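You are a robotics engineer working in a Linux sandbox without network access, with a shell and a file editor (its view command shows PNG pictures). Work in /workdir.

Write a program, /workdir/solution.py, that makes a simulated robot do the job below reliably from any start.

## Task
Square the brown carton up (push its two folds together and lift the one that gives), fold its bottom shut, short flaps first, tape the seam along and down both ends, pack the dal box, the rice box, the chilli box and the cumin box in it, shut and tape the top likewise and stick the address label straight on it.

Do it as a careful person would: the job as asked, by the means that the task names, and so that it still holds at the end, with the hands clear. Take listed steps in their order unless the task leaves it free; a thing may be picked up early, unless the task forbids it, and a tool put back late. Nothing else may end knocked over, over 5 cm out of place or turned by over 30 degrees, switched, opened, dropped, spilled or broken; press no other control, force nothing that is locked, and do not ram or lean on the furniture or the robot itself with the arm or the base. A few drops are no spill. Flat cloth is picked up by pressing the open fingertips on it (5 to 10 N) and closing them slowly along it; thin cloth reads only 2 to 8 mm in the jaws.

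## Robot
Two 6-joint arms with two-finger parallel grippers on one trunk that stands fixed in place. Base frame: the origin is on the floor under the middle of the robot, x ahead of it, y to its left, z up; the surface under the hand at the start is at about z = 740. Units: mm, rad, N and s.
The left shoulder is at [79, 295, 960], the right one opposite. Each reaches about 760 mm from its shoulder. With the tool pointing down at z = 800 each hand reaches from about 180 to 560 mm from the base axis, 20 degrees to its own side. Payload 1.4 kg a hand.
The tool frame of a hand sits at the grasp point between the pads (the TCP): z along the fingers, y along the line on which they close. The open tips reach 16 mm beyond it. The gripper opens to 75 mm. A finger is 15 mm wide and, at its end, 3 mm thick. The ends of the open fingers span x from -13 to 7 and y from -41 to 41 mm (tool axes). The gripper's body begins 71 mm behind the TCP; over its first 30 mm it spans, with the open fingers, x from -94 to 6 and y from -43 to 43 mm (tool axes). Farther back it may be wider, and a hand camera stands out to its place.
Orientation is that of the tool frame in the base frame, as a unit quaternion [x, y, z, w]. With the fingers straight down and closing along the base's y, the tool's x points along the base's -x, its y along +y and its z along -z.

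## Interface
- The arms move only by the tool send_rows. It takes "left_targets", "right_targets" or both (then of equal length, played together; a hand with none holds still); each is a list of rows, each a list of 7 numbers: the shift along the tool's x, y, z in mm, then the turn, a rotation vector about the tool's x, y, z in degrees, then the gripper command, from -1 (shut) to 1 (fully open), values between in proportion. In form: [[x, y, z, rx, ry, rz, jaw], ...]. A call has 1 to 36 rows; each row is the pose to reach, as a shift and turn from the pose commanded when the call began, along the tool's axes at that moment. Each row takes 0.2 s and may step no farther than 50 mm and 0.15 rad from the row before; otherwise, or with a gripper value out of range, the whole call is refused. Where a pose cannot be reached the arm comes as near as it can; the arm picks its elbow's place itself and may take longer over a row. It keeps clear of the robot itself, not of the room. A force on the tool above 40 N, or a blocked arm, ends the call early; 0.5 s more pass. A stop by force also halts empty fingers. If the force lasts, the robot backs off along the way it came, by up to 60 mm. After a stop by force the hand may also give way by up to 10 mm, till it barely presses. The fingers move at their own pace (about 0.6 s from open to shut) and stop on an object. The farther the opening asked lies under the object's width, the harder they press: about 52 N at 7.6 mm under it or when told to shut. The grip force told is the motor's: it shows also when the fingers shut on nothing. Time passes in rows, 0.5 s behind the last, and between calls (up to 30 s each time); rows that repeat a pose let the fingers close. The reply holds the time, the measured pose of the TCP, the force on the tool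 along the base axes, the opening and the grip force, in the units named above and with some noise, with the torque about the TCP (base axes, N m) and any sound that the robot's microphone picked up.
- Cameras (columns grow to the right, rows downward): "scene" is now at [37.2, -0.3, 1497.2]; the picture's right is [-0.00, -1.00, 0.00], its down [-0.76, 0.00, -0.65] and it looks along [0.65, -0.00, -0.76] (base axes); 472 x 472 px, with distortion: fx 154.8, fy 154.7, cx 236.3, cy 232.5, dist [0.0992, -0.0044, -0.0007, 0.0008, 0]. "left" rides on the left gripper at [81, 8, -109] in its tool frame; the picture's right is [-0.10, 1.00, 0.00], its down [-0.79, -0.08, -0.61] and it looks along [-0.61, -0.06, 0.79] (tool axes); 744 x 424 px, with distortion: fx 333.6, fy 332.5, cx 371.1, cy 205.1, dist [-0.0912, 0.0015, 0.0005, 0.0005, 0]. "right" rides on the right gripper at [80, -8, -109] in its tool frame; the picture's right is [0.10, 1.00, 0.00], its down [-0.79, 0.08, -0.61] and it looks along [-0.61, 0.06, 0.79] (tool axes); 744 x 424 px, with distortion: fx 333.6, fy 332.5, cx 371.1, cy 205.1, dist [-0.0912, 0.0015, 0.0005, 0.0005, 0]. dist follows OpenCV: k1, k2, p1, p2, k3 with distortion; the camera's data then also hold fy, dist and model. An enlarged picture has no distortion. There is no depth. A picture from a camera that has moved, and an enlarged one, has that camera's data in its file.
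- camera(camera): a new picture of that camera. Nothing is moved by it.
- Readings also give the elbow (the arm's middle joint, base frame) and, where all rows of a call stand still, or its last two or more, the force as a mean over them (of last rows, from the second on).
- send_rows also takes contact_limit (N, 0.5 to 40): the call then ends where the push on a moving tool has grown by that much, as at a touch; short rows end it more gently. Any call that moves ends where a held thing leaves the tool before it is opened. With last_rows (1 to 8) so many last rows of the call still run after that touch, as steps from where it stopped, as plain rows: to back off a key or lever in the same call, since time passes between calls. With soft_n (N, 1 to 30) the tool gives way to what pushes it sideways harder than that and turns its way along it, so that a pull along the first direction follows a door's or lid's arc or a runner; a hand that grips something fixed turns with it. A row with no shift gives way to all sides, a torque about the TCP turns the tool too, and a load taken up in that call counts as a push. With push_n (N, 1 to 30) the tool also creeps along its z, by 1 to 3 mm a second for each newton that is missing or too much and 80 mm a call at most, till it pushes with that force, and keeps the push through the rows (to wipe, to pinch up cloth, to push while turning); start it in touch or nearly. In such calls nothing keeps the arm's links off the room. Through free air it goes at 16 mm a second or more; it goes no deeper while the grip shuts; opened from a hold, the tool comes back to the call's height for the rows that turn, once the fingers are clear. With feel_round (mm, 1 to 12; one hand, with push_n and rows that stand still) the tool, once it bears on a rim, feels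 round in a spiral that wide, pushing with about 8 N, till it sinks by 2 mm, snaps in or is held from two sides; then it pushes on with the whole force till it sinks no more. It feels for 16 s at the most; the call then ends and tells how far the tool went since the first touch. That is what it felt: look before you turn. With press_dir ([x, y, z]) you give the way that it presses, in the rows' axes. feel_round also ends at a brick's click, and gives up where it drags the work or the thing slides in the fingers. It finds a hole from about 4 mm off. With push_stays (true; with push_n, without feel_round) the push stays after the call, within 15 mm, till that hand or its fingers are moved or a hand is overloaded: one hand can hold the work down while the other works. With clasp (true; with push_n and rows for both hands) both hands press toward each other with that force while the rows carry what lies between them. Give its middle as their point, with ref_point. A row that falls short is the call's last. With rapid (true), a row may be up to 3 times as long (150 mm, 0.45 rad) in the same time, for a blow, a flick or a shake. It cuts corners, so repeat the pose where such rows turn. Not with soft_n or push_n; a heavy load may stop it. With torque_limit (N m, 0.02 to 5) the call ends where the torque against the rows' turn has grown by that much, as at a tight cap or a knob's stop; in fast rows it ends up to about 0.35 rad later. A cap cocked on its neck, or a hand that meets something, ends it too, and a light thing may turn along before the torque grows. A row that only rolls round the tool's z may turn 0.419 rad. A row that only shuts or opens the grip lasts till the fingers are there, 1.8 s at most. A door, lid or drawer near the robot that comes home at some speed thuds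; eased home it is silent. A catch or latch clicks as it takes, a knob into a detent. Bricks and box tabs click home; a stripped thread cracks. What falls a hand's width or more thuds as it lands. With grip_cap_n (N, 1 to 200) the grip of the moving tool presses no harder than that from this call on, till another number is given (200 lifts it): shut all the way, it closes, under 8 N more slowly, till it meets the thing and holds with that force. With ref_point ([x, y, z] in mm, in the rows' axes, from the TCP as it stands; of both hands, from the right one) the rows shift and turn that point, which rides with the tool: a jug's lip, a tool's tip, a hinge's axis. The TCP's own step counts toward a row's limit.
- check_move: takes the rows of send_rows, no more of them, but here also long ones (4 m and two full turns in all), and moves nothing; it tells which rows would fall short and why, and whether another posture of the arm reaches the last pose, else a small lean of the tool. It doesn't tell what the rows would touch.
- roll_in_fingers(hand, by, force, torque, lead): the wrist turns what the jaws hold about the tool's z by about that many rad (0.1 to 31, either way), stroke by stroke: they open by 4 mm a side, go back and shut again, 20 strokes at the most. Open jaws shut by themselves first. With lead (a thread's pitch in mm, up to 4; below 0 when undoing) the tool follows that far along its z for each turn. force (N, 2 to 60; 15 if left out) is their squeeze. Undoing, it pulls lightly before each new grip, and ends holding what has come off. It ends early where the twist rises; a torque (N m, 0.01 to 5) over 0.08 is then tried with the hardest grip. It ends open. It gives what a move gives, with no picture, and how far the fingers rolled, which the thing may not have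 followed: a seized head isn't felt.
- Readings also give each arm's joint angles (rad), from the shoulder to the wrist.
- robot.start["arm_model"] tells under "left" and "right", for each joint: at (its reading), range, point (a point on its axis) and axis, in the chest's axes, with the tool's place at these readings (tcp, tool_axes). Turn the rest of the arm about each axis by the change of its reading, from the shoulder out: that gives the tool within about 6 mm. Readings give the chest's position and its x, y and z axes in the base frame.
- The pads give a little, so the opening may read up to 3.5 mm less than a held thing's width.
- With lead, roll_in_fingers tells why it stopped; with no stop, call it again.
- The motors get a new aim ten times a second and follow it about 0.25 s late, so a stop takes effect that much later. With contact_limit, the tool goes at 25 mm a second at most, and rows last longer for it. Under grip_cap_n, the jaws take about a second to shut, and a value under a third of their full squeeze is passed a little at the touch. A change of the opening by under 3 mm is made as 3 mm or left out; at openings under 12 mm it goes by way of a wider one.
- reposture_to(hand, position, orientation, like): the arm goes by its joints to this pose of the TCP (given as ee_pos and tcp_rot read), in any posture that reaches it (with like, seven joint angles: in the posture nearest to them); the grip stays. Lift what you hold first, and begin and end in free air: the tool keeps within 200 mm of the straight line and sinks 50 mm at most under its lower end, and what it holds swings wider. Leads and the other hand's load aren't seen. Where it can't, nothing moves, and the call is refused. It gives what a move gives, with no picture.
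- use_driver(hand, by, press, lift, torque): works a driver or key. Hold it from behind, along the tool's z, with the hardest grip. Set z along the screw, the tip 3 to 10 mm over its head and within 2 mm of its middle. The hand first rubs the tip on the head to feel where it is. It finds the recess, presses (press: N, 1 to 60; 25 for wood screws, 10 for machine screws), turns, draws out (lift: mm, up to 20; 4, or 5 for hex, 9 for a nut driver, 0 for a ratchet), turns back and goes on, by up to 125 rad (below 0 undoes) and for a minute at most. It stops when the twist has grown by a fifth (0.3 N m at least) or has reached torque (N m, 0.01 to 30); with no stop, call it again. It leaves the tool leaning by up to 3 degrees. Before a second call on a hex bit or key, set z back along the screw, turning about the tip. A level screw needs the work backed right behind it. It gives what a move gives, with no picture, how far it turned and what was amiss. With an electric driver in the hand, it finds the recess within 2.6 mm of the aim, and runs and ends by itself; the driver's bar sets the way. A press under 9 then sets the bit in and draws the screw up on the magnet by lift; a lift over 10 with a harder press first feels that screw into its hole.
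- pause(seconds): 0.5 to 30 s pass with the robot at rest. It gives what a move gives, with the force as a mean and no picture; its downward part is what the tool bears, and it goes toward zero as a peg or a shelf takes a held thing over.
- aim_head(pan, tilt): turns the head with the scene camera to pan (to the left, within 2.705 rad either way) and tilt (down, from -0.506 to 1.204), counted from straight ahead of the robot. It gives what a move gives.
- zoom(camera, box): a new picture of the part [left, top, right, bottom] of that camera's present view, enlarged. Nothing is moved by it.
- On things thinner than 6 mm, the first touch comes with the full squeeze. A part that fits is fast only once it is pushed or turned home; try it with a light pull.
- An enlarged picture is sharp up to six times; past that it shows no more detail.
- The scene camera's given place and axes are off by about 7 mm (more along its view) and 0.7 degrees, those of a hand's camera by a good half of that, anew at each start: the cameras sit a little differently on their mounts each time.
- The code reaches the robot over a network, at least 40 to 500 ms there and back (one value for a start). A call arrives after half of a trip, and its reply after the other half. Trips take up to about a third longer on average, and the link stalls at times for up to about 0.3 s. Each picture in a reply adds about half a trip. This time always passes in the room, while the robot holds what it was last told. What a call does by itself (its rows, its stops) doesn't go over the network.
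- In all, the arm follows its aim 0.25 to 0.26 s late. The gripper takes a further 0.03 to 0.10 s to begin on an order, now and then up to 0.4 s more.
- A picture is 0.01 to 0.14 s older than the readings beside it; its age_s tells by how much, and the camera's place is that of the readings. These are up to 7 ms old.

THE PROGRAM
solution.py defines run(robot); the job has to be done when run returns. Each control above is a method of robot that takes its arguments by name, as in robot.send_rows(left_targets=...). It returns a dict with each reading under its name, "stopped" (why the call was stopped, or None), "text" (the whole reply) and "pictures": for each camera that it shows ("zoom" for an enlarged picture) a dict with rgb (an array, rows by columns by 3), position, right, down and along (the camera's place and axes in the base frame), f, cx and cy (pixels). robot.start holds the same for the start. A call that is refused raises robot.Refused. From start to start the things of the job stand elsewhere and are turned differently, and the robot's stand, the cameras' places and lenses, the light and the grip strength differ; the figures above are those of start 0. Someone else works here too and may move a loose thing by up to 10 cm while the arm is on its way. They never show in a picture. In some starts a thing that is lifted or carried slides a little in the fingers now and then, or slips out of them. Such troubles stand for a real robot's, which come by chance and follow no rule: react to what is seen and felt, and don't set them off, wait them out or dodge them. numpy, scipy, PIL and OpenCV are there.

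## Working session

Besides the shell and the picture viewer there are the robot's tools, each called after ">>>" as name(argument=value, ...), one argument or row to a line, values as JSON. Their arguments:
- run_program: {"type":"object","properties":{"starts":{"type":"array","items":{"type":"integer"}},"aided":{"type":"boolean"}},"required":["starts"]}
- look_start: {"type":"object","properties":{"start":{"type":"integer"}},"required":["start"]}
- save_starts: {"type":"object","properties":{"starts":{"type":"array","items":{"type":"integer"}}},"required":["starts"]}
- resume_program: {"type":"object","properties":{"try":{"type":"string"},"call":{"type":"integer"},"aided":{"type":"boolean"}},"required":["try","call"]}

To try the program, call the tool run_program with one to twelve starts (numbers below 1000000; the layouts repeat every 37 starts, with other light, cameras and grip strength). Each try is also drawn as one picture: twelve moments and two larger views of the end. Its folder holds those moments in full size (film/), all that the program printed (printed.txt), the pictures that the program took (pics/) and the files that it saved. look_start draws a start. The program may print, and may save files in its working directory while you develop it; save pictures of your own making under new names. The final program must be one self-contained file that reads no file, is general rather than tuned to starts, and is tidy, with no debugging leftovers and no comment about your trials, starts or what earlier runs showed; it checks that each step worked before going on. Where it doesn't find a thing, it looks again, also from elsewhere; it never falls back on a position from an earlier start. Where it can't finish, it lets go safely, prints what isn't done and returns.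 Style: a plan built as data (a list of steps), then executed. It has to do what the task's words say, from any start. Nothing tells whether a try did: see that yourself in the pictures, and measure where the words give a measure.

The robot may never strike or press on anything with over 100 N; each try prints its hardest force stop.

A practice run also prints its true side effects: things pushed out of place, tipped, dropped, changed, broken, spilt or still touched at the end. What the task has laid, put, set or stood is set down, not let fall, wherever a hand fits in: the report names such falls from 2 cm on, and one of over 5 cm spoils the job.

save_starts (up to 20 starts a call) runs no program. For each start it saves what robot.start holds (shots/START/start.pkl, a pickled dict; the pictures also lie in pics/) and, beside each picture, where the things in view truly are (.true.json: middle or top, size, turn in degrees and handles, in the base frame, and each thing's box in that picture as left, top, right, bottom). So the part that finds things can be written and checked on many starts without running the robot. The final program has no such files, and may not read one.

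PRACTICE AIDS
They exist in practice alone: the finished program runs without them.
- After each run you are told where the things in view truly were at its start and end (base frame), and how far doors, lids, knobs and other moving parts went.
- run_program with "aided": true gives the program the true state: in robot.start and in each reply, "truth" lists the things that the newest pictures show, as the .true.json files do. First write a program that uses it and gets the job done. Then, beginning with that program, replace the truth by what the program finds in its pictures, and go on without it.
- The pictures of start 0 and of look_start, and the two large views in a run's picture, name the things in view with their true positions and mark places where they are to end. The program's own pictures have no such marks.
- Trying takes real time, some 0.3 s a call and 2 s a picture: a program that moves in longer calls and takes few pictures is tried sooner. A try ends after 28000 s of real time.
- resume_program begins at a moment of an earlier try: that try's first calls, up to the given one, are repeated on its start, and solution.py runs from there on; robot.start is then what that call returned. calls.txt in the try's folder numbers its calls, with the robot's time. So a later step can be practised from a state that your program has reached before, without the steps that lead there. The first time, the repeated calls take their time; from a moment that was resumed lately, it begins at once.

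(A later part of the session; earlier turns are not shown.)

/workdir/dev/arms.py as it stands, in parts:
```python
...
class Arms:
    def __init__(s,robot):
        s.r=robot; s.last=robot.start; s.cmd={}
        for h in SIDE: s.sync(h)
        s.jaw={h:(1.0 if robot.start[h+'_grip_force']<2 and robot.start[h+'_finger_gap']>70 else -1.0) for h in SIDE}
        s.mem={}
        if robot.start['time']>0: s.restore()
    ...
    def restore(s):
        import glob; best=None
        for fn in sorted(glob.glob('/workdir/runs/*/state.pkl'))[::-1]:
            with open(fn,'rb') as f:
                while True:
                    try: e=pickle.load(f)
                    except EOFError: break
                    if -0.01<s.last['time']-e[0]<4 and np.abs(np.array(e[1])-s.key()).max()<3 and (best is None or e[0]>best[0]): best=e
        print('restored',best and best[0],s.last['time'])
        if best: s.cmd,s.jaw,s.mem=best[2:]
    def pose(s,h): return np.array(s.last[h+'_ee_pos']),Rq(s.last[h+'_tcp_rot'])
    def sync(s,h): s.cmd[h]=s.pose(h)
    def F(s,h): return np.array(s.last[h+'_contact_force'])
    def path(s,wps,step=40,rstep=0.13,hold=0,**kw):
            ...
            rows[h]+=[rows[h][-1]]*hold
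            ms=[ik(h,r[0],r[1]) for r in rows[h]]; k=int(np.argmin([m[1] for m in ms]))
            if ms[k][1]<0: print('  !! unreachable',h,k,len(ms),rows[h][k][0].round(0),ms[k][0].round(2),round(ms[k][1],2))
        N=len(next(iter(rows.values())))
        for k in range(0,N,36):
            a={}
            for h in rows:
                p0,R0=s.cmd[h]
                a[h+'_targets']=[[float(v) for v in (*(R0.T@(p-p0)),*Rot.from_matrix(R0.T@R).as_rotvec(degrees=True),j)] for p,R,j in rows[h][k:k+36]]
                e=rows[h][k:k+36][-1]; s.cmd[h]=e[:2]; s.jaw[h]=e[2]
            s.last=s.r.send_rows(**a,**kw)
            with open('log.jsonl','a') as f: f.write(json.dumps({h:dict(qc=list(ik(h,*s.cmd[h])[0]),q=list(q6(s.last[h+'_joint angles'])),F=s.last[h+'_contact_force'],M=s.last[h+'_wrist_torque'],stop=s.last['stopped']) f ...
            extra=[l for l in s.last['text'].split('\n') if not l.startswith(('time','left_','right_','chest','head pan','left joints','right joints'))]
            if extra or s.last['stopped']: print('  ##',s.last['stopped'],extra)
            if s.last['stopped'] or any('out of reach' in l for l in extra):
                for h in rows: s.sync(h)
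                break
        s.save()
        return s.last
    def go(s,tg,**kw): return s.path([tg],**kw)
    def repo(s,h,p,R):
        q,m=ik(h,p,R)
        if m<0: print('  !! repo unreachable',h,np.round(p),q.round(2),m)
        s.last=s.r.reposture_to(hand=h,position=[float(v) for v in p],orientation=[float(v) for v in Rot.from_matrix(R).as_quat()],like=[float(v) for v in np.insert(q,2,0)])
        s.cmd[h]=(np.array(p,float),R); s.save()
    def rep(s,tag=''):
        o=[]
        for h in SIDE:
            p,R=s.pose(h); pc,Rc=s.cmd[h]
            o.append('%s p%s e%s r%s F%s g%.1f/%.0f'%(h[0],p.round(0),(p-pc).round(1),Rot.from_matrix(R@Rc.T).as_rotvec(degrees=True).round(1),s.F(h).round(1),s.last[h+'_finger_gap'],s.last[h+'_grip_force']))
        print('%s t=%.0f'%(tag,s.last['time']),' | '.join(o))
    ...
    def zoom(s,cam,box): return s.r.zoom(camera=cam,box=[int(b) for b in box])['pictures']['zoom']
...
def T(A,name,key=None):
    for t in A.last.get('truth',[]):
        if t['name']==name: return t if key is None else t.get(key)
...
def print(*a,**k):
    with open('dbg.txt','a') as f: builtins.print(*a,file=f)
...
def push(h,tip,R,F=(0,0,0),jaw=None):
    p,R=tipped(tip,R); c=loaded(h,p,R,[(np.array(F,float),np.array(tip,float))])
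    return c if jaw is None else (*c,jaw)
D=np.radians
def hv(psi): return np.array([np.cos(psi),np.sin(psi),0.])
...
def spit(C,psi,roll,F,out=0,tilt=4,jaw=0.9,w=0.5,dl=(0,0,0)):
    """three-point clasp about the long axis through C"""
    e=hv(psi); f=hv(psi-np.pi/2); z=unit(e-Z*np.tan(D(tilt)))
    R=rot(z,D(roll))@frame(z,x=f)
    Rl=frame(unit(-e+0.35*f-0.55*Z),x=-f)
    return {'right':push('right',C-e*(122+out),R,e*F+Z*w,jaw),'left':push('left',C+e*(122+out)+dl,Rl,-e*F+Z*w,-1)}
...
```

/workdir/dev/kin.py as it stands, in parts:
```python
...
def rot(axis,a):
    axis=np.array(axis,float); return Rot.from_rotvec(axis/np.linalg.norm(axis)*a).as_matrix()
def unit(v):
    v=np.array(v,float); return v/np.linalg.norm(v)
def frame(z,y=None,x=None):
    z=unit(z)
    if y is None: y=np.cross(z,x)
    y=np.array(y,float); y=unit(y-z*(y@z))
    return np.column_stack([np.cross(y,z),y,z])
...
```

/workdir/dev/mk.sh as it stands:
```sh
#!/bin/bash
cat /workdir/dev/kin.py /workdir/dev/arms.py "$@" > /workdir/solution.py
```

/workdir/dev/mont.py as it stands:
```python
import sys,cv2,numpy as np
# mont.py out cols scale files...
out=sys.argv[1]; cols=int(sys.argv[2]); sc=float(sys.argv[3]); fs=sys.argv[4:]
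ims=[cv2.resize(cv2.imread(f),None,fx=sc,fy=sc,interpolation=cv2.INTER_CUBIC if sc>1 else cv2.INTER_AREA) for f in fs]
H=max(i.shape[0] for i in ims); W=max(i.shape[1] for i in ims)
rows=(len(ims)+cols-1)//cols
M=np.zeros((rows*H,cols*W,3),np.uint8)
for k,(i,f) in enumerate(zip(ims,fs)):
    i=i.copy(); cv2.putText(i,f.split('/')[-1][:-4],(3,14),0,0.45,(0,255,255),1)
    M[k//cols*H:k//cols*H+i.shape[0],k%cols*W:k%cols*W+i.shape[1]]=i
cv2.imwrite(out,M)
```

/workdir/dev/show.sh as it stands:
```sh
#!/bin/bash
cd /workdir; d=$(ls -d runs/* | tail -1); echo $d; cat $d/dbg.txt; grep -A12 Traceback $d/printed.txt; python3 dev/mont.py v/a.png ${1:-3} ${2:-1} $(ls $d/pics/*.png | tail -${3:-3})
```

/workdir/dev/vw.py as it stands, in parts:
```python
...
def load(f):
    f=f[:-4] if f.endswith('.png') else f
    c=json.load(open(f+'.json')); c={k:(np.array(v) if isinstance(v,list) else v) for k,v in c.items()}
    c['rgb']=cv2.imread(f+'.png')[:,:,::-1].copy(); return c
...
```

View /workdir/v/a.png

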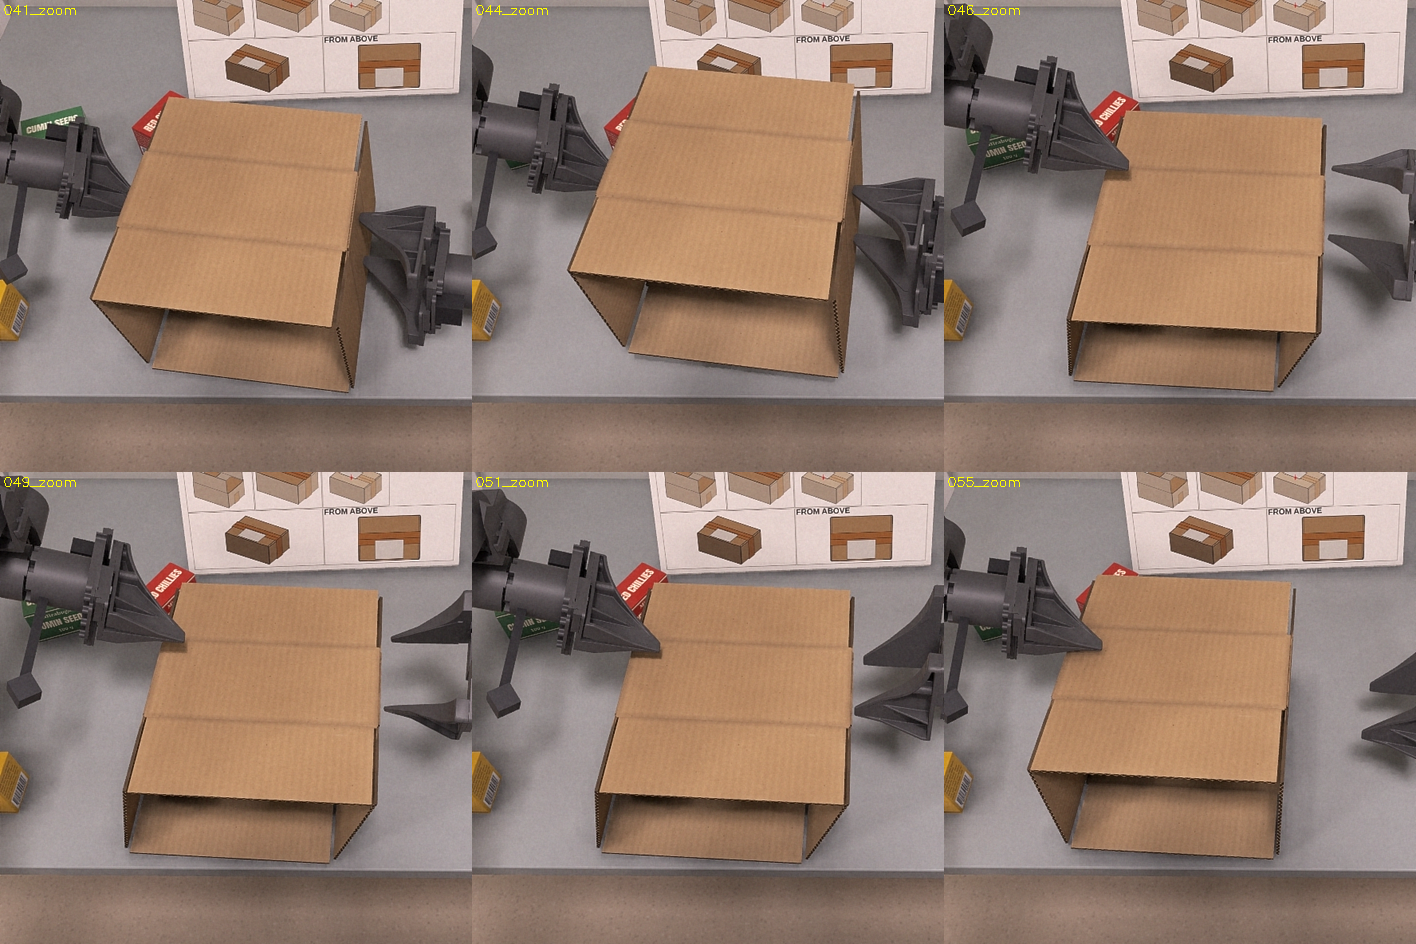

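```bash
cd /workdir; cat runs/030_start16/calls.txt | tail -18; cat >> dev/arms.py <<'E'
def tip(A,h):
    p,R=A.pose(h); return p+R@[-3,0,16]
def walls(A):
    o=[]
    for h,n in (('left','brown carton left wall'),('right','brown carton right wall')):
        t=T(A,n)
        if t: o.append('%s tip-wall %s'%(h[0],(tip(A,h)-t['centre']).round(0)))
    t=T(A,'brown carton'); print('      ',*o,t and (t['yaw'],t['tilt']),T(A,'brown carton left wall','now'))
E
cat > dev/e11.py <<'E'
def run(robot):
    A=Arms(robot); BOX=A.mem['BOX']; C,psi=np.array([446,97,0.]),D(79); P=lambda z,dy=0:C*[1,1,0]+[0,dy,z]
    A.zoom('scene',BOX); A.go({},) if 0 else 0
    for k,r in enumerate((10,13,16,19,22,25,28,31,34,37,40)):
        A.go(spit(P(900+k*3,-20-k*2),psi,r,8,0,5),step=12,rstep=0.08,hold=1); A.rep('r%d'%r); walls(A)
        if k%2: A.zoom('scene',BOX)
E
dev/mk.sh dev/e11.py
```

```text
24 54.0 s zoom
25 56.1 s reposture_to
26 57.8 s send_rows
27 59.1 s send_rows
28 61.8 s send_rows
29 63.4 s send_rows
30 63.9 s zoom
31 66.4 s send_rows
32 66.8 s zoom
33 69.5 s send_rows
34 70.0 s zoom
35 72.7 s send_rows
36 73.1 s zoom
37 75.8 s send_rows
38 76.2 s zoom
39 78.7 s send_rows
40 81.4 s send_rows
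41 81.8 s zoom
```

>>> resume_program(
  try="030_start16",
  call=31,
  aided=true,
)

```text
start 16: the program ran to its end; ended at 85 s after 17 calls; force stops 0; side effects: none; picture: runs/031_start16/film.png
truly, at the start (base frame, mm): dal box middle [372.0, 427.0, 773.0], turned 86.0 degrees; brown carton inside top [401.0, 131.0, 828.0], turned -102.0 degrees; rice box middle [542.0, 328.0, 773.0], turned 105.0 degrees; chilli box middle [669.0, 252.0, 770.0], turned -30.0 degrees; cumin box middle [648.0, 404.0, 770.0], turned -69.0 degrees; address label middle [752.0, -316.0, 815.0], turned -53.0 degrees; brown carton back bottom flap middle [319.0, -26.0, 752.0], turned to 0.0 degrees (shut 90.0, open 0.0); brown carton back wall middle [411.0, -45.0, 752.0], turned to 178.0 degrees (shut 90.0, open 0.0); brown carton left bottom flap middle [364.0, 174.0, 749.0], turned to 0.0 degrees (shut 90.0, open 0.0); brown carton front bottom flap middle [353.0, 141.0, 742.0], turned to 0.0 degrees (shut 90.0, open 0.0); brown carton left wall middle [452.0, 156.0, 749.0], turned to 2.0 degrees (shut 90.0, open 0.0); brown carton back top flap middle [503.0, -63.0, 752.0], turned to 0.0 degrees (shut 90.0, open 0.0); brown carton left top flap middle [540.0, 138.0, 749.0], turned to 0.0 degrees (shut 90.0, open 0.0); brown carton front top flap middle [537.0, 103.0, 742.0], turned to 0.0 degrees (shut 90.0, open 0.0); red tape gun middle [477.0, -354.0, 769.0], turned 3.0 degrees
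truly, at the end (base frame, mm): brown carton middle [430.0, 119.0, 742.0], turned -95.0 degrees; dal box middle [374.0, 440.0, 773.0], turned 89.0 degrees; rice box middle [474.0, 516.0, 773.0], turned 95.0 degrees; chilli box middle [669.0, 252.0, 770.0], turned -30.0 degrees; cumin box middle [648.0, 404.0, 770.0], turned -69.0 degrees; address label middle [752.0, -316.0, 815.0], turned -53.0 degrees; brown carton back wall middle [427.0, 79.0, 911.0], turned to 103.7 degrees (shut 90.0, open 0.0); brown carton right wall middle [417.0, -22.0, 826.0], turned to 76.3 degrees (shut 90.0, open 0.0); brown carton back top flap middle [520.0, 71.0, 911.0], turned to 0.2 degrees (shut 90.0, open 0.0); brown carton left wall middle [440.0, 220.0, 827.0], turned to 76.3 degrees (shut 90.0, open 0.0); brown carton right top flap middle [507.0, -31.0, 826.0], turned to -0.0 degrees (shut 90.0, open 0.0); brown carton right bottom flap middle [328.0, -14.0, 826.0], turned to -0.0 degrees (shut 90.0, open 0.0); brown carton left top flap middle [529.0, 212.0, 827.0], turned to -0.0 degrees (shut 90.0, open 0.0); brown carton back bottom flap middle [333.0, 88.0, 911.0], turned to 0.2 degrees (shut 90.0, open 0.0); brown carton left bottom flap middle [350.0, 229.0, 827.0], turned to -0.0 degrees (shut 90.0, open 0.0); brown carton front top flap middle [524.0, 110.0, 742.0], turned to 0.9 degrees (shut 90.0, open 0.0)
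truly, parts that move: brown carton back bottom flap turns from 90 (shut) to 0 (open) degrees: 0 at the start, 0 to 0.2 on the way, 0.2 at the end; brown carton back wall turns from 90 (shut) to 0 (open) degrees: 178 at the start, 84.1 to 178 on the way, 103.7 at the end; brown carton left bottom flap turns from 90 (shut) to 0 (open) degrees: 0 at the start, 0 to 0 on the way, -0 at the end; brown carton front bottom flap turns from 90 (shut) to 0 (open) degrees: 0 at the start, 0 to 0 on the way, 0 at the end; brown carton left wall turns from 90 (shut) to 0 (open) degrees: 2 at the start, 2 to 95.9 on the way, 76.3 at the end; brown carton back top flap turns from 90 (shut) to 0 (open) degrees: 0 at the start, 0 to 0.2 on the way, 0.2 at the end; brown carton left top flap turns from 90 (shut) to 0 (open) degrees: 0 at the start, 0 to 0 on the way, -0 at the end; brown carton front top flap turns from 90 (shut) to 0 (open) degrees: 0 at the start, 0 to 1.2 on the way, 0.9 at the end
```

```bash
cd /workdir; dev/show.sh 3 1 6
```

```text
runs/031_start16
restored 66.4 66.4
r10 t=68 l p[460. 210. 905.] e[  7.8  22.9 -14.6] r[ 3.9 -2.6  1.8] F[ 1.9  7.  -1.9] g0.0/38 | r p[424. -58. 901.] e[ 10.  -14.2 -11.2] r[-0.9  2.1 -4.3] F[ 0.3 -6.7 -1.5] g71.1/0
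       l tip-wall [14. -2. 17.] r tip-wall [ 0.  2. 20.] (-97.0, 1) 94.9
r13 t=70 l p[456. 198. 912.] e[  3.2  13.  -10.5] r[ 3.1 -1.3  0.8] F[-0.5  2.8  0.4] g0.0/39 | r p[422. -56. 910.] e[  7.4 -10.5  -4.4] r[-0.5  0.9 -2.5] F[ 0.3 -5.8 -2.5] g71.4/0
       l tip-wall [ 21. -23.  78.] r tip-wall [ -1. -13.  20.] (-94.0, 16) 62.2
r16 t=72 l p[454. 190. 920.] e[ 2.1  7.1 -6. ] r[ 1.3 -0.8  0.5] F[1.1 0.8 0.6] g0.0/39 | r p[418. -53. 913.] e[ 3.7 -5.  -5.2] r[-0.6  1.2 -1.3] F[ 0.7 -0.8 -2.9] g71.1/0
       l tip-wall [ 19. -39.  87.] r tip-wall [ -4. -15.  31.] (-94.0, 13) 66.4
r19 t=73 l p[452. 185. 923.] e[-0.3  4.5 -5.7] r[1.  0.2 0.1] F[ 0.1  1.  -0.8] g0.0/39 | r p[415. -51. 918.] e[ 0.6 -0.7 -2.4] r[-0.3  0.5 -0.4] F[ 0.  -0.5 -2.7] g71.4/0
       l tip-wall [ 16. -48.  90.] r tip-wall [ -5. -11.  92.] (-95.0, 0) 76.0
r22 t=75 l p[452. 183. 928.] e[ 0.   3.8 -4. ] r[1.  0.2 0.1] F[ 1.5  0.2 -1. ] g0.0/39 | r p[414. -52. 920.] e[-0.1 -0.1 -3.6] r[-0.2  0.2  0.1] F[ 0.1  0.9 -0.6] g71.4/0
       l tip-wall [ 16. -52.  95.] r tip-wall [ -3. -14.  94.] (-95.0, 0) 76.3
r25 t=76 l p[452. 181. 931.] e[ 0.4  4.2 -4.2] r[1.  0.1 0.2] F[0.1 0.1 0. ] g0.0/38 | r p[414. -53. 924.] e[-0.   0.7 -2.8] r[0.  0.2 0.2] F[ 0.2 -0.8 -0.7] g71.4/0
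       l tip-wall [ 17. -53.  97.] r tip-wall [ -3. -15.  98.] (-95.0, 0) 76.3
r28 t=78 l p[453. 179. 933.] e[ 0.7  4.1 -4.9] r[1.  0.2 0.3] F[ 0.8  0.2 -0.6] g0.0/38 | r p[414. -56. 926.] e[-0.3 -0.4 -2.6] r[-0.   0.2  0.2] F[ 0.4 -0.3 -1.1] g71.4/0
       l tip-wall [ 17. -55. 100.] r tip-wall [ -3. -18. 101.] (-95.0, 0) 76.3
r31 t=80 l p[452. 178. 937.] e[ 0.3  4.5 -3.9] r[1.  0.1 0.4] F[2.4 0.4 0.3] g0.0/38 | r p[415. -58. 930.] e[ 0.   0.1 -1.5] r[-0.  -0.2 -0.2] F[-0.4  1.6 -0.3] g71.4/0
       l tip-wall [ 16. -57. 104.] r tip-wall [ -3. -20. 105.] (-95.0, 0) 76.3
r34 t=81 l p[451. 176. 942.] e[-0.5  4.8 -2.4] r[0.4 0.1 0.2] F[ 3.4  0.1 -0.1] g0.0/39 | r p[414. -61. 932.] e[-1.1 -0.3 -2.8] r[-0.   0.1 -0.1] F[-0.7  0.4 -1.1] g71.4/0
       l tip-wall [ 16. -59. 108.] r tip-wall [ -4. -22. 106.] (-95.0, 0) 76.3
r37 t=83 l p[452. 173. 943.] e[-0.3  3.7 -4.3] r[ 0.4  0.3 -0. ] F[ 0.3  0.5 -0.7] g0.0/38 | r p[414. -62. 935.] e[-0.6  0.7 -2.2] r[-0.2  0.2  0.2] F[-0.8  0.  -0.7] g71.4/0
       l tip-wall [ 16. -62. 109.] r tip-wall [ -3. -23. 110.] (-95.0, 0) 76.3
r40 t=85 l p[452. 171. 946.] e[-0.2  4.  -3.8] r[ 0.4  0.2 -0.1] F[0.6 0.2 0.8] g0.0/39 | r p[414. -64. 937.] e[-1.1  0.3 -3.4] r[-0.1  0.2  0.1] F[ 0.7  0.7 -1.1] g71.4/0
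       l tip-wall [ 16. -63. 113.] r tip-wall [ -4. -26. 112.] (-95.0, 0) 76.3
```

```bash
cd /workdir; cat > dev/e11.py <<'E'
def run(robot):
    A=Arms(robot); BOX=A.mem['BOX']; C,psi=np.array([446,97,0.]),D(79); P=lambda z,dy=0:C*[1,1,0]+[0,dy,z]
    A.zoom('scene',BOX); A.last=robot.camera(camera='scene') if 0 else A.last
    for k in range(4):
        A.last=robot.pause(seconds=1.5); A.rep('still'); walls(A)
    for k,r in enumerate((10,11,12,13,14,16,20,25)):
        A.go(spit(P(900,-20),psi,r,8,0,5),step=12,rstep=0.08); A.rep('r%d'%r); walls(A)
E
dev/mk.sh dev/e11.py
```

```text
(no output)
```

>>> resume_program(
  try="030_start16",
  call=31,
  aided=true,
)

```text
start 16: the program ran to its end; ended at 87 s after 13 calls; force stops 0; side effects: kit carton right is still touched; kit carton back is still touched; picture: runs/032_start16/film.png
truly, at the start (base frame, mm): dal box middle [372.0, 427.0, 773.0], turned 86.0 degrees; brown carton inside top [401.0, 131.0, 828.0], turned -102.0 degrees; rice box middle [542.0, 328.0, 773.0], turned 105.0 degrees; chilli box middle [669.0, 252.0, 770.0], turned -30.0 degrees; cumin box middle [648.0, 404.0, 770.0], turned -69.0 degrees; address label middle [752.0, -316.0, 815.0], turned -53.0 degrees; brown carton back bottom flap middle [319.0, -26.0, 752.0], turned to 0.0 degrees (shut 90.0, open 0.0); brown carton back wall middle [411.0, -45.0, 752.0], turned to 178.0 degrees (shut 90.0, open 0.0); brown carton left bottom flap middle [364.0, 174.0, 749.0], turned to 0.0 degrees (shut 90.0, open 0.0); brown carton front bottom flap middle [353.0, 141.0, 742.0], turned to 0.0 degrees (shut 90.0, open 0.0); brown carton left wall middle [452.0, 156.0, 749.0], turned to 2.0 degrees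 (shut 90.0, open 0.0); brown carton back top flap middle [503.0, -63.0, 752.0], turned to 0.0 degrees (shut 90.0, open 0.0); brown carton left top flap middle [540.0, 138.0, 749.0], turned to 0.0 degrees (shut 90.0, open 0.0); brown carton front top flap middle [537.0, 103.0, 742.0], turned to 0.0 degrees (shut 90.0, open 0.0); red tape gun middle [477.0, -354.0, 769.0], turned 3.0 degrees
truly, at the end (base frame, mm): brown carton middle [437.0, 120.0, 773.0], turned -93.0 degrees; dal box middle [374.0, 440.0, 773.0], turned 89.0 degrees; rice box middle [474.0, 516.0, 773.0], turned 95.0 degrees; chilli box middle [669.0, 252.0, 770.0], turned -30.0 degrees; cumin box middle [648.0, 404.0, 770.0], turned -69.0 degrees; address label middle [752.0, -316.0, 815.0], turned -53.0 degrees; brown carton right wall middle [429.0, -20.0, 888.0], turned to 59.2 degrees (shut 90.0, open 0.0); brown carton left wall middle [442.0, 215.0, 826.0], turned to 59.2 degrees (shut 90.0, open 0.0); brown carton right bottom flap middle [339.0, -15.0, 888.0], turned to 0.0 degrees (shut 90.0, open 0.0); brown carton right top flap middle [518.0, -25.0, 888.0], turned to -0.0 degrees (shut 90.0, open 0.0); brown carton left top flap middle [532.0, 210.0, 826.0], turned to 0.0 degrees (shut 90.0, open 0.0); brown carton back wall middle [434.0, 75.0, 941.0], turned to 120.8 degrees (shut 90.0, open 0.0); brown carton left bottom flap middle [352.0, 220.0, 826.0], turned to 0.0 degrees (shut 90.0, open 0.0); brown carton back top flap middle [528.0, 70.0, 941.0], turned to 0.1 degrees (shut 90.0, open 0.0); brown carton back bottom flap middle [340.0, 81.0, 941.0], turned to 0.0 degrees (shut 90.0, open 0.0); brown carton front top flap middle [530.0, 114.0, 774.0], turned to 1.0 degrees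 (shut 90.0, open 0.0)
truly, parts that move: brown carton back bottom flap turns from 90 (shut) to 0 (open) degrees: 0 at the start, 0 to 0 on the way, 0 at the end; brown carton back wall turns from 90 (shut) to 0 (open) degrees: 178 at the start, 85.1 to 178 on the way, 120.8 at the end; brown carton left bottom flap turns from 90 (shut) to 0 (open) degrees: 0 at the start, 0 to 0 on the way, 0 at the end; brown carton front bottom flap turns from 90 (shut) to 0 (open) degrees: 0 at the start, 0 to 0 on the way, 0 at the end; brown carton left wall turns from 90 (shut) to 0 (open) degrees: 2 at the start, 2 to 94.9 on the way, 59.2 at the end; brown carton back top flap turns from 90 (shut) to 0 (open) degrees: 0 at the start, 0 to 0.1 on the way, 0.1 at the end; brown carton left top flap turns from 90 (shut) to 0 (open) degrees: 0 at the start, 0 to 0 on the way, 0 at the end; brown carton front top flap turns from 90 (shut) to 0 (open) degrees: 0 at the start, 0 to 1 on the way, 1 at the end
```

```bash
cd /workdir; dev/show.sh 3 1 6
```

```text
runs/032_start16
restored 66.4 66.4
still t=70 l p[460. 210. 905.] e[  7.8  22.9 -14.6] r[ 3.9 -2.6  1.8] F[ 2.   7.  -1.9] g0.0/38 | r p[424. -58. 901.] e[ 10.  -14.3 -11.2] r[-0.9  2.1 -4.3] F[ 0.3 -6.7 -1.5] g71.1/0
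       l tip-wall [14. -2. 17.] r tip-wall [ 0.  2. 20.] (-97.0, 1) 94.9
still t=72 l p[460. 210. 905.] e[  7.8  22.9 -14.5] r[ 3.9 -2.6  1.8] F[ 0.3  6.9 -1.3] g0.0/38 | r p[424. -58. 901.] e[ 10.  -14.3 -11.2] r[-0.9  2.1 -4.3] F[-0.2 -5.2 -1.4] g71.1/0
       l tip-wall [14. -2. 17.] r tip-wall [ 0.  2. 20.] (-97.0, 1) 94.9
still t=74 l p[460. 210. 905.] e[  7.8  22.9 -14.5] r[ 3.9 -2.6  1.8] F[0.3 7.3 0. ] g0.0/39 | r p[424. -58. 901.] e[ 10.  -14.3 -11.1] r[-0.9  2.1 -4.3] F[-0.7 -6.4 -1.4] g71.1/0
       l tip-wall [14. -2. 17.] r tip-wall [ 0.  2. 20.] (-97.0, 1) 94.9
still t=77 l p[460. 210. 905.] e[  7.9  22.8 -14.4] r[ 4.  -2.6  1.9] F[ 1.1  6.6 -0.9] g0.0/38 | r p[424. -58. 901.] e[ 10.  -14.4 -11.1] r[-0.9  2.1 -4.3] F[-0.8 -5.9 -1.1] g71.1/0
       l tip-wall [14. -2. 17.] r tip-wall [ 0.  2. 20.] (-97.0, 1) 94.9
r10 t=78 l p[460. 210. 905.] e[  7.9  22.8 -14.4] r[ 4.  -2.6  1.9] F[ 0.6  6.1 -1.5] g0.0/38 | r p[424. -58. 901.] e[ 10.  -14.4 -11.1] r[-0.9  2.1 -4.3] F[-0.3 -6.3 -1.2] g71.1/0
       l tip-wall [14. -2. 17.] r tip-wall [ 0.  2. 20.] (-97.0, 1) 94.9
r11 t=79 l p[460. 210. 905.] e[  7.9  22.8 -14.4] r[ 4.  -2.6  1.9] F[-0.4  6.5 -1.9] g0.0/38 | r p[424. -58. 902.] e[ 10.2 -14.6 -10.3] r[-0.9  1.7 -4. ] F[ 0.4 -6.9 -1.1] g71.1/0
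       l tip-wall [14. -2. 24.] r tip-wall [ 2.  2. 20.] (-96.0, 2) 93.2
r12 t=80 l p[460. 210. 905.] e[  7.9  22.8 -14.3] r[ 4.  -2.6  1.9] F[ 0.8  7.4 -1.8] g0.0/38 | r p[424. -59. 903.] e[ 10.3 -14.8  -8.8] r[-0.9  1.8 -4.1] F[-1.  -6.8 -0.4] g71.1/0
       l tip-wall [15. -2. 27.] r tip-wall [ 2.  2. 19.] (-96.0, 4) 91.8
r13 t=81 l p[456. 202. 908.] e[  4.   15.4 -11.3] r[ 3.3 -1.5  0.9] F[-0.7  4.1 -1.7] g0.0/39 | r p[423. -57. 903.] e[  8.9 -13.   -8.8] r[-0.8  1.6 -3.6] F[-1.3 -4.6 -1.5] g71.4/0
       l tip-wall [ 19. -18.  74.] r tip-wall [ -2. -11.  20.] (-94.0, 13) 66.8
r14 t=82 l p[456. 201. 909.] e[  3.   14.  -10.6] r[ 3.1 -1.4  0.7] F[ 1.1  3.8 -0.9] g0.0/38 | r p[421. -53. 908.] e[ 7.1 -8.9 -4.4] r[-0.4  0.6 -2.8] F[ 2.1 -3.8 -2.9] g71.4/0
       l tip-wall [ 18. -26.  76.] r tip-wall [ -3. -16.  18.] (-95.0, 15) 59.9
r16 t=84 l p[456. 200. 909.] e[  3.   13.8 -10.3] r[ 3.  -1.4  0.7] F[ 0.6  4.1 -1.2] g0.0/39 | r p[422. -52. 909.] e[ 7.3 -8.4 -3.2] r[-0.5  0.2 -2.5] F[ 0.7 -2.7 -1.1] g71.4/0
       l tip-wall [ 18. -27.  77.] r tip-wall [ -3. -15.  18.] (-94.0, 16) 59.4
r20 t=85 l p[455. 200. 910.] e[ 2.9 13.6 -9.6] r[ 2.9 -1.4  0.7] F[-0.2  3.8 -0.3] g0.0/38 | r p[420. -52. 909.] e[ 6.  -7.8 -3.4] r[-0.3 -0.1 -2.1] F[ 0.5 -2.4 -1.6] g71.1/0
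       l tip-wall [ 18. -28.  77.] r tip-wall [ -6. -14.  18.] (-94.0, 16) 59.2
r25 t=86 l p[456. 199. 911.] e[ 3.1 12.7 -8.6] r[ 2.5 -1.3  0.7] F[ 1.2  3.8 -0.9] g0.0/39 | r p[420. -51. 908.] e[ 5.2 -7.  -4.1] r[-0.4  0.6 -2. ] F[ 0.3 -2.2  1.1] g71.1/0
       l tip-wall [ 18. -30.  79.] r tip-wall [ -9. -15.  20.] (-93.0, 15) 59.2
```

```bash
cd /workdir; cat >> dev/arms.py <<'E'
def spit(C,psi,roll,F,out=0,tilt=4,jaw=0.9,w=0.5,ljaw=-1,ll=(0.2,0.25)):
    e=hv(psi); f=hv(psi-np.pi/2); z=unit(e-Z*np.tan(D(tilt))); zl=unit(-e+ll[0]*f-ll[1]*Z)
    R=rot(z,D(roll))@frame(z,x=f); Rl=rot(zl,-D(roll))@frame(zl,x=f)
    return {'right':push('right',C-e*(122+out),R,e*F+Z*w,jaw),'left':push('left',C+e*(122+out),Rl,-e*F+Z*w,ljaw)}
E
cat > dev/e11.py <<'E'
def run(robot):
    A=Arms(robot); BOX=A.mem['BOX']; C,psi=np.array([446,97,0.]),D(79); P=lambda z,dy=0:C*[1,1,0]+[0,dy,z]
    s=spit(P(900),psi,15,0,50,6); A.repo('right',*s['right'][:2]); A.repo('left',*s['left'][:2]); A.go(s); A.go(spit(P(845),psi,15,0,40,6))
    A.path([spit(P(845),psi,15,0,10,6),spit(P(845),psi,15,2,0,6)],step=8,hold=1); A.zoom('scene',BOX)
    A.go(spit(P(845),psi,15,8,0,6),step=8,hold=1); A.rep('clasp'); walls(A)
    A.go(spit(P(925,-20),psi,15,8,0,5),step=12,hold=1); A.rep('up'); walls(A)
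    for r in (17,20,25,35,50,70,90,105):
        A.go(spit(P(925,-20),psi,r,8,0,5),step=12,rstep=0.08,hold=1); A.rep('r%d'%r); walls(A)
        if r in (20,50,105): A.zoom('scene',BOX)
E
dev/mk.sh dev/e11.py
```

```text
(no output)
```

>>> resume_program(
  try="027_start16",
  call=24,
  aided=true,
)

```text
start 16: the program crashed; ended at 57 s after 2 calls; force stops 0; side effects: none; picture: runs/033_start16/film.png
truly, at the start (base frame, mm): dal box middle [372.0, 427.0, 773.0], turned 86.0 degrees; brown carton inside top [401.0, 131.0, 828.0], turned -102.0 degrees; rice box middle [542.0, 328.0, 773.0], turned 105.0 degrees; chilli box middle [669.0, 252.0, 770.0], turned -30.0 degrees; cumin box middle [648.0, 404.0, 770.0], turned -69.0 degrees; address label middle [752.0, -316.0, 815.0], turned -53.0 degrees; brown carton back bottom flap middle [319.0, -26.0, 752.0], turned to 0.0 degrees (shut 90.0, open 0.0); brown carton back wall middle [411.0, -45.0, 752.0], turned to 178.0 degrees (shut 90.0, open 0.0); brown carton left bottom flap middle [364.0, 174.0, 749.0], turned to 0.0 degrees (shut 90.0, open 0.0); brown carton front bottom flap middle [353.0, 141.0, 742.0], turned to 0.0 degrees (shut 90.0, open 0.0); brown carton left wall middle [452.0, 156.0, 749.0], turned to 2.0 degrees (shut 90.0, open 0.0); brown carton back top flap middle [503.0, -63.0, 752.0], turned to 0.0 degrees (shut 90.0, open 0.0); brown carton left top flap middle [540.0, 138.0, 749.0], turned to 0.0 degrees (shut 90.0, open 0.0); brown carton front top flap middle [537.0, 103.0, 742.0], turned to 0.0 degrees (shut 90.0, open 0.0); red tape gun middle [477.0, -354.0, 769.0], turned 3.0 degrees
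truly, at the end (base frame, mm): brown carton middle [448.0, 108.0, 742.0], turned -101.0 degrees; dal box middle [374.0, 440.0, 773.0], turned 89.0 degrees; rice box middle [474.0, 516.0, 773.0], turned 95.0 degrees; chilli box middle [669.0, 252.0, 770.0], turned -30.0 degrees; cumin box middle [648.0, 404.0, 770.0], turned -69.0 degrees; address label middle [752.0, -316.0, 815.0], turned -53.0 degrees; brown carton right wall middle [423.0, -23.0, 828.0], turned to 82.4 degrees (shut 90.0, open 0.0); brown carton right top flap middle [511.0, -40.0, 828.0], turned to -0.0 degrees (shut 90.0, open 0.0); brown carton right bottom flap middle [335.0, -6.0, 828.0], turned to -0.0 degrees (shut 90.0, open 0.0); brown carton left wall middle [469.0, 216.0, 828.0], turned to 82.4 degrees (shut 90.0, open 0.0); brown carton left bottom flap middle [380.0, 233.0, 828.0], turned to 0.0 degrees (shut 90.0, open 0.0); brown carton left top flap middle [557.0, 199.0, 828.0], turned to 0.0 degrees (shut 90.0, open 0.0); brown carton back wall middle [444.0, 86.0, 914.0], turned to 97.6 degrees (shut 90.0, open 0.0); brown carton back top flap middle [536.0, 68.0, 914.0], turned to 0.0 degrees (shut 90.0, open 0.0); brown carton back bottom flap middle [352.0, 103.0, 914.0], turned to 0.0 degrees (shut 90.0, open 0.0); brown carton front top flap middle [540.0, 90.0, 742.0], turned to 0.0 degrees (shut 90.0, open 0.0)
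truly, parts that move: brown carton back bottom flap turns from 90 (shut) to 0 (open) degrees: 0 at the start, 0 to 0 on the way, 0 at the end; brown carton back wall turns from 90 (shut) to 0 (open) degrees: 178 at the start, 97.6 to 178 on the way, 97.6 at the end; brown carton left bottom flap turns from 90 (shut) to 0 (open) degrees: 0 at the start, 0 to 0 on the way, 0 at the end; brown carton front bottom flap turns from 90 (shut) to 0 (open) degrees: 0 at the start, 0 to 0 on the way, 0 at the end; brown carton left wall turns from 90 (shut) to 0 (open) degrees: 2 at the start, 2 to 82.4 on the way, 82.4 at the end; brown carton back top flap turns from 90 (shut) to 0 (open) degrees: 0 at the start, 0 to 0 on the way, 0 at the end; brown carton left top flap turns from 90 (shut) to 0 (open) degrees: 0 at the start, 0 to 0 on the way, 0 at the end; brown carton front top flap turns from 90 (shut) to 0 (open) degrees: 0 at the start, 0 to 0 on the way, 0 at the end
Traceback (most recent call last):
  File "solution.py", line 248, in run
    s=spit(P(900),psi,15,0,50,6); A.repo('right',*s['right'][:2]); A.repo('left',*s['left'][:2]); A.go(s); A.go(spit(P(845),psi,15,0,40,6))
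                                                                   ~~~~~~^^^^^^^^^^^^^^^^^^^^^^^
  File "solution.py", line 112, in repo
    s.last=s.r.reposture_to(hand=h,position=[float(v) for v in p],orientation=[float(v) for v in Rot.from_matrix(R).as_quat()],like=[float(v) for v in np.insert(q,2,0)])
           ~~~~~~~~~~~~~~~~^^^^^^^^^^^^^^^^^^^^^^^^^^^^^^^^^^^^^^^^^^^^^^^^^^^^^^^^^^^^^^^^^^^^^^^^^^^^^^^^^^^^^^^^^^^^^^^^^^^^^^^^^^^^^^^^^^^^^^^^^^^^^^^^^^^^^^^^^^^^^^
Refused: it found no way there; nothing moved
```

```bash
cd /workdir; dev/show.sh 4 0.8 4
```

```text
runs/033_start16
restored 53.6 54.0
  !! repo unreachable left [482. 282. 905.] [-0.36  0.97  1.3   1.82  0.42  2.36] -0.29968006827310045
Traceback (most recent call last):
  File "solution.py", line 248, in run
    s=spit(P(900),psi,15,0,50,6); A.repo('right',*s['right'][:2]); A.repo('left',*s['left'][:2]); A.go(s); A.go(spit(P(845),psi,15,0,40,6))
                                                                   ~~~~~~^^^^^^^^^^^^^^^^^^^^^^^
  File "solution.py", line 112, in repo
    s.last=s.r.reposture_to(hand=h,position=[float(v) for v in p],orientation=[float(v) for v in Rot.from_matrix(R).as_quat()],like=[float(v) for v in np.insert(q,2,0)])
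           ~~~~~~~~~~~~~~~~^^^^^^^^^^^^^^^^^^^^^^^^^^^^^^^^^^^^^^^^^^^^^^^^^^^^^^^^^^^^^^^^^^^^^^^^^^^^^^^^^^^^^^^^^^^^^^^^^^^^^^^^^^^^^^^^^^^^^^^^^^^^^^^^^^^^^^^^^^^^^^
```

```bash
cd /workdir; cat > dev/dry.py <<'E'
"""dry.py run_dir call : runs solution.py against a kinematic stand-in from that moment"""
import sys,pickle,os,builtins,numpy as np,re
g={}; exec(open('/workdir/solution.py').read(),g); Rot=g['Rot']; g['print']=lambda *a,**k:builtins.print(*a) if '!!' in str(a[0]) else None
run,call=sys.argv[1],int(sys.argv[2]); t=[float(l.split()[1]) for l in open('/workdir/runs/%s/calls.txt'%run) if l.split()[0]==str(call)][0]
best=None
for r in [run]+sorted(os.listdir('/workdir/runs'))[::-1]:
    fn='/workdir/runs/%s/state.pkl'%r
    if best or not os.path.exists(fn): continue
    f=open(fn,'rb')
    while True:
        try: e=pickle.load(f)
        except EOFError: break
        if -0.06<t-e[0]<4: best=e
class Fake:
    class Refused(Exception): pass
    def __init__(s): s.c=dict(best[2]); s.t=t; s.start=s.rd()
    def rd(s):
        o={'time':s.t,'stopped':None,'text':'','truth':[]}
        for h,(p,R) in s.c.items():
            o.update({h+'_ee_pos':list(p),h+'_tcp_rot':Rot.from_matrix(R).as_quat(),h+'_contact_force':[0,0,0],h+'_wrist_torque':[0,0,0],h+'_finger_gap':22,h+'_grip_force':0,h+'_joint angles':[0]*7})
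        o['pictures']={k:dict(position=np.array([37,0,1497.]),right=[0,-1,0],down=[-.76,0,-.65],along=[.65,0,-.76],f=155,cx=236,cy=232,rgb=np.zeros((472,472,3),np.uint8)) for k in ('scene','left','right','zoom')}
        return o
    def send_rows(s,**k):
        for h in ('left','right'):
            if h+'_targets' in k:
                r=np.array(k[h+'_targets']); p,R=s.c[h]; s.c[h]=(p+R@r[-1,:3],R@Rot.from_rotvec(r[-1,3:6],degrees=True).as_matrix()); n=len(r)
        s.t+=n*.2+.5; return s.rd()
    def reposture_to(s,hand,position,orientation,like=None): s.c[hand]=(np.array(position),Rot.from_quat(orientation).as_matrix()); return s.rd()
    def __getattr__(s,n): return lambda **k:s.rd()
def restore(s): s.cmd,s.jaw,s.mem=dict(best[2]),dict(best[3]),dict(best[4])
g['Arms'].restore=restore; os.makedirs('/tmp/dry',exist_ok=True); os.chdir('/tmp/dry'); F=Fake(); g['run'](F); print('dry ok',round(F.t-t),'s')
E
sed -i 's/Rl=rot(zl,-D(roll))@frame(zl,x=f)/Rl=rot(zl,-D(roll+70))@frame(zl,x=f)/' dev/arms.py; dev/mk.sh dev/e11.py; python3 dev/dry.py 027_start16 24
```

```text
  !! repo unreachable left [479. 282. 903.] [-0.31  1.03  1.04  1.96  0.38 -2.63] -0.5737378697883
  !! unreachable left 0 1 [479. 282. 903.] [-0.31  1.03  1.04  1.96  0.38 -2.63] -0.57Traceback (most recent call last):
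  File "/workdir/dev/dry.py", line 31, in <module>
    g['Arms'].restore=restore; os.makedirs('/tmp/dry',exist_ok=True); os.chdir('/tmp/dry'); F=Fake(); g['run'](F); print('dry ok',round(F.t-t),'s')
                                                                                                      ~~~~~~~~^^^
  File "<string>", line 248, in run
  File "<string>", line 108, in go
  File "<string>", line 100, in path
    return _default_encoder.encode(obj)
           ~~~~~~~~~~~~~~~~~~~~~~~^^^^^
    chunks = self.iterencode(o, _one_shot=True)
    return _iterencode(o, 0)
    raise TypeError(f'Object of type {o.__class__.__name__} '
                    f'is not JSON serializable')
TypeError: Object of type int64 is not JSON serializable
```

```bash
cd /workdir; sed -i "s/h+'_joint angles':\[0\]\*7/h+'_joint angles':[0.]*7/" dev/dry.py; cat > dev/e11.py <<'E'
def run(robot):
    A=Arms(robot); BOX=A.mem['BOX']; psi=D(82); e=hv(psi); A.zoom('scene',BOX); c0=dict(A.cmd); O=(tip(A,'left')+tip(A,'right'))/2
    def rigid(a,dl=(0,0,0)):
        Q=rot(e,D(a)); return {h:(O+Q@(p-O)+np.array(dl)*(h=='left'),Q@R) for h,(p,R) in c0.items()}
    for a in (2,5,10,15):
        A.go(rigid(a),rstep=0.05); A.rep('rigid%d'%a); walls(A)
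    for dz in (10,20,30,0,-10,-20,-30,-40):
        A.go(rigid(a,(0,0,dz)),step=5); A.rep('dz%d'%dz); walls(A)
E
dev/mk.sh dev/e11.py; python3 dev/dry.py 030_start16 31
```

```text
dry ok 11 s
```

>>> resume_program(
  try="030_start16",
  call=31,
  aided=true,
)

```text
start 16: the program ran to its end; ended at 84 s after 13 calls; force stops 0; side effects: kit carton right is still touched; kit carton back is still touched; picture: runs/034_start16/film.png
truly, at the start (base frame, mm): dal box middle [372.0, 427.0, 773.0], turned 86.0 degrees; brown carton inside top [401.0, 131.0, 828.0], turned -102.0 degrees; rice box middle [542.0, 328.0, 773.0], turned 105.0 degrees; chilli box middle [669.0, 252.0, 770.0], turned -30.0 degrees; cumin box middle [648.0, 404.0, 770.0], turned -69.0 degrees; address label middle [752.0, -316.0, 815.0], turned -53.0 degrees; brown carton back bottom flap middle [319.0, -26.0, 752.0], turned to 0.0 degrees (shut 90.0, open 0.0); brown carton back wall middle [411.0, -45.0, 752.0], turned to 178.0 degrees (shut 90.0, open 0.0); brown carton left bottom flap middle [364.0, 174.0, 749.0], turned to 0.0 degrees (shut 90.0, open 0.0); brown carton front bottom flap middle [353.0, 141.0, 742.0], turned to 0.0 degrees (shut 90.0, open 0.0); brown carton left wall middle [452.0, 156.0, 749.0], turned to 2.0 degrees (shut 90.0, open 0.0); brown carton back top flap middle [503.0, -63.0, 752.0], turned to 0.0 degrees (shut 90.0, open 0.0); brown carton left top flap middle [540.0, 138.0, 749.0], turned to 0.0 degrees (shut 90.0, open 0.0); brown carton front top flap middle [537.0, 103.0, 742.0], turned to 0.0 degrees (shut 90.0, open 0.0); red tape gun middle [477.0, -354.0, 769.0], turned 3.0 degrees
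truly, at the end (base frame, mm): brown carton middle [438.0, 126.0, 742.0], turned -95.0 degrees; dal box middle [374.0, 440.0, 773.0], turned 89.0 degrees; rice box middle [474.0, 516.0, 773.0], turned 95.0 degrees; chilli box middle [669.0, 252.0, 770.0], turned -30.0 degrees; cumin box middle [648.0, 404.0, 770.0], turned -69.0 degrees; address label middle [752.0, -316.0, 815.0], turned -53.0 degrees; brown carton right wall middle [427.0, -20.0, 826.0], turned to 73.3 degrees (shut 90.0, open 0.0); brown carton left wall middle [446.0, 223.0, 826.0], turned to 73.3 degrees (shut 90.0, open 0.0); brown carton back wall middle [435.0, 77.0, 909.0], turned to 106.7 degrees (shut 90.0, open 0.0); brown carton left top flap middle [536.0, 216.0, 825.0], turned to 0.0 degrees (shut 90.0, open 0.0); brown carton right bottom flap middle [337.0, -13.0, 826.0], turned to -0.0 degrees (shut 90.0, open 0.0); brown carton right top flap middle [516.0, -27.0, 825.0], turned to -0.0 degrees (shut 90.0, open 0.0); brown carton back top flap middle [528.0, 70.0, 908.0], turned to 0.2 degrees (shut 90.0, open 0.0); brown carton left bottom flap middle [356.0, 230.0, 827.0], turned to -0.0 degrees (shut 90.0, open 0.0); brown carton back bottom flap middle [341.0, 85.0, 910.0], turned to 0.1 degrees (shut 90.0, open 0.0); brown carton front top flap middle [531.0, 118.0, 742.0], turned to 0.8 degrees (shut 90.0, open 0.0)
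truly, parts that move: brown carton back bottom flap turns from 90 (shut) to 0 (open) degrees: 0 at the start, 0 to 0.1 on the way, 0.1 at the end; brown carton back wall turns from 90 (shut) to 0 (open) degrees: 178 at the start, 84.4 to 178 on the way, 106.7 at the end; brown carton left bottom flap turns from 90 (shut) to 0 (open) degrees: 0 at the start, 0 to 0 on the way, -0 at the end; brown carton front bottom flap turns from 90 (shut) to 0 (open) degrees: 0 at the start, 0 to 0 on the way, 0 at the end; brown carton left wall turns from 90 (shut) to 0 (open) degrees: 2 at the start, 2 to 95.6 on the way, 73.3 at the end; brown carton back top flap turns from 90 (shut) to 0 (open) degrees: 0 at the start, 0 to 0.2 on the way, 0.2 at the end; brown carton left top flap turns from 90 (shut) to 0 (open) degrees: 0 at the start, 0 to 0 on the way, 0 at the end; brown carton front top flap turns from 90 (shut) to 0 (open) degrees: 0 at the start, 0 to 1 on the way, 0.8 at the end
```

```bash
cd /workdir; dev/show.sh 4 0.8 4
```

```text
runs/034_start16
restored 66.4 66.4
rigid2 t=68 l p[461. 210. 910.] e[  8.   22.9 -10.5] r[ 3.9 -3.3  1.4] F[ 2.4  7.  -0.7] g0.0/38 | r p[424. -58. 902.] e[  9.2 -14.1 -10.3] r[-1.1  1.9 -3.8] F[ 0.4 -6.4 -2.8] g71.1/0
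       l tip-wall [15. -2. 18.] r tip-wall [ 2.  2. 19.] (-97.0, 3) 95.6
rigid5 t=70 l p[458. 201. 911.] e[ 3.2 14.5 -9.1] r[ 3.7 -2.   0.4] F[-4.6  1.5 -0.8] g0.0/38 | r p[424. -54. 909.] e[  8.5 -10.1  -4.2] r[-0.4  0.5 -2.6] F[-0.1 -3.   1. ] g71.4/0
       l tip-wall [ 20. -22.  77.] r tip-wall [ -2. -12.  19.] (-94.0, 15) 63.0
rigid10 t=71 l p[456. 191. 921.] e[0.1 5.2 0.2] r[ 1.2 -0.8 -0.1] F[2.5 0.6 0. ] g0.0/38 | r p[419. -48. 909.] e[ 2.2 -4.2 -5.1] r[-0.3  0.6 -1.3] F[-0.5 -0.9  0.7] g71.1/0
       l tip-wall [ 16. -42.  87.] r tip-wall [ -7. -14.  31.] (-94.0, 12) 66.7
rigid15 t=72 l p[458. 189. 922.] e[-0.4  2.8  1.5] r[ 0.1 -0.8  0.3] F[-1.4 -1.5 -0.1] g0.0/39 | r p[418. -47. 910.] e[-0.1 -2.3 -5. ] r[-0.2  0.9 -0.3] F[ 0.5  0.5 -1.2] g71.4/0
       l tip-wall [ 17. -48.  88.] r tip-wall [-9. -9. 84.] (-94.0, 0) 76.9
dz10 t=74 l p[458. 189. 931.] e[0.1 2.8 0.3] r[ 0.1 -0.4 -0. ] F[-1.6 -0.2  0.5] g0.0/39 | r p[418. -47. 910.] e[ 0.1 -2.2 -4.7] r[-0.3  0.7 -0.3] F[-0.3  0.6 -0.5] g71.4/0
       l tip-wall [ 18. -48.  97.] r tip-wall [-9. -9. 85.] (-94.0, 0) 76.9
dz20 t=75 l p[458. 188. 938.] e[ 0.3  2.6 -2.5] r[0.  0.1 0. ] F[-0.8 -0.6 -0.7] g0.0/38 | r p[418. -47. 910.] e[ 0.1 -2.2 -4.7] r[-0.3  0.7 -0.3] F[ 0.2 -1.2 -1.1] g71.4/0
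       l tip-wall [ 18. -48. 104.] r tip-wall [-9. -9. 85.] (-94.0, 0) 76.9
dz30 t=76 l p[458. 189. 946.] e[-0.2  2.9 -4.5] r[0.  0.2 0. ] F[ 1.9  0.4 -1.2] g0.0/38 | r p[418. -47. 910.] e[ 0.1 -2.2 -4.6] r[-0.3  0.7 -0.3] F[ 0.4 -0.1 -0.7] g71.4/0
       l tip-wall [ 17. -47. 112.] r tip-wall [-9. -9. 85.] (-94.0, 0) 77.0
dz0 t=78 l p[458. 188. 924.] e[0.2 2.4 3.1] r[ 0.  -0.7 -0.1] F[1.2 0.1 0.3] g0.0/38 | r p[418. -46. 911.] e[ 0.2 -2.1 -4.5] r[-0.3  0.7 -0.3] F[-0.2 -1.1  0.2] g71.4/0
       l tip-wall [ 18. -48.  90.] r tip-wall [-9. -9. 85.] (-94.0, 0) 77.0
dz-10 t=80 l p[458. 189. 916.] e[0.5 2.8 5.4] r[-0.1 -0.6  0. ] F[3.2 1.3 1.3] g0.0/39 | r p[418. -47. 911.] e[ 0.2 -2.2 -4.5] r[-0.3  0.7 -0.3] F[ 0.1 -0.1  0.3] g71.4/0
       l tip-wall [ 18. -48.  82.] r tip-wall [-9. -9. 85.] (-94.0, 0) 77.0
dz-20 t=81 l p[459. 188. 915.] e[ 0.8  1.6 14.4] r[-0.9 -0.4  0.2] F[0.  0.9 3.2] g0.0/38 | r p[418. -47. 911.] e[ 0.2 -2.2 -4.5] r[-0.3  0.7 -0.3] F[-1.5 -1.8 -0.4] g71.4/0
       l tip-wall [ 18. -49.  81.] r tip-wall [-9. -9. 85.] (-94.0, 0) 76.7
dz-30 t=82 l p[460. 186. 913.] e[ 1.6 -0.1 22.2] r[-2.8 -0.2  1.1] F[-3.2 -0.3  4.9] g0.0/39 | r p[418. -48. 910.] e[ 0.4 -3.2 -4.8] r[-0.3  0.8 -0.4] F[-1.6 -2.6 -0.1] g71.4/0
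       l tip-wall [ 18. -51.  79.] r tip-wall [ -9. -10.  84.] (-94.0, 0) 75.6
dz-40 t=84 l p[460. 183. 910.] e[ 2.5 -2.7 29.2] r[-4.2 -0.1  1.5] F[-0.1  0.4  6.8] g0.0/39 | r p[418. -48. 910.] e[ 0.5 -3.5 -5.3] r[-0.4  1.  -0.4] F[ 0.  -1.8 -0.6] g71.4/0
       l tip-wall [ 17. -55.  78.] r tip-wall [ -9. -12.  84.] (-95.0, 0) 73.3
```

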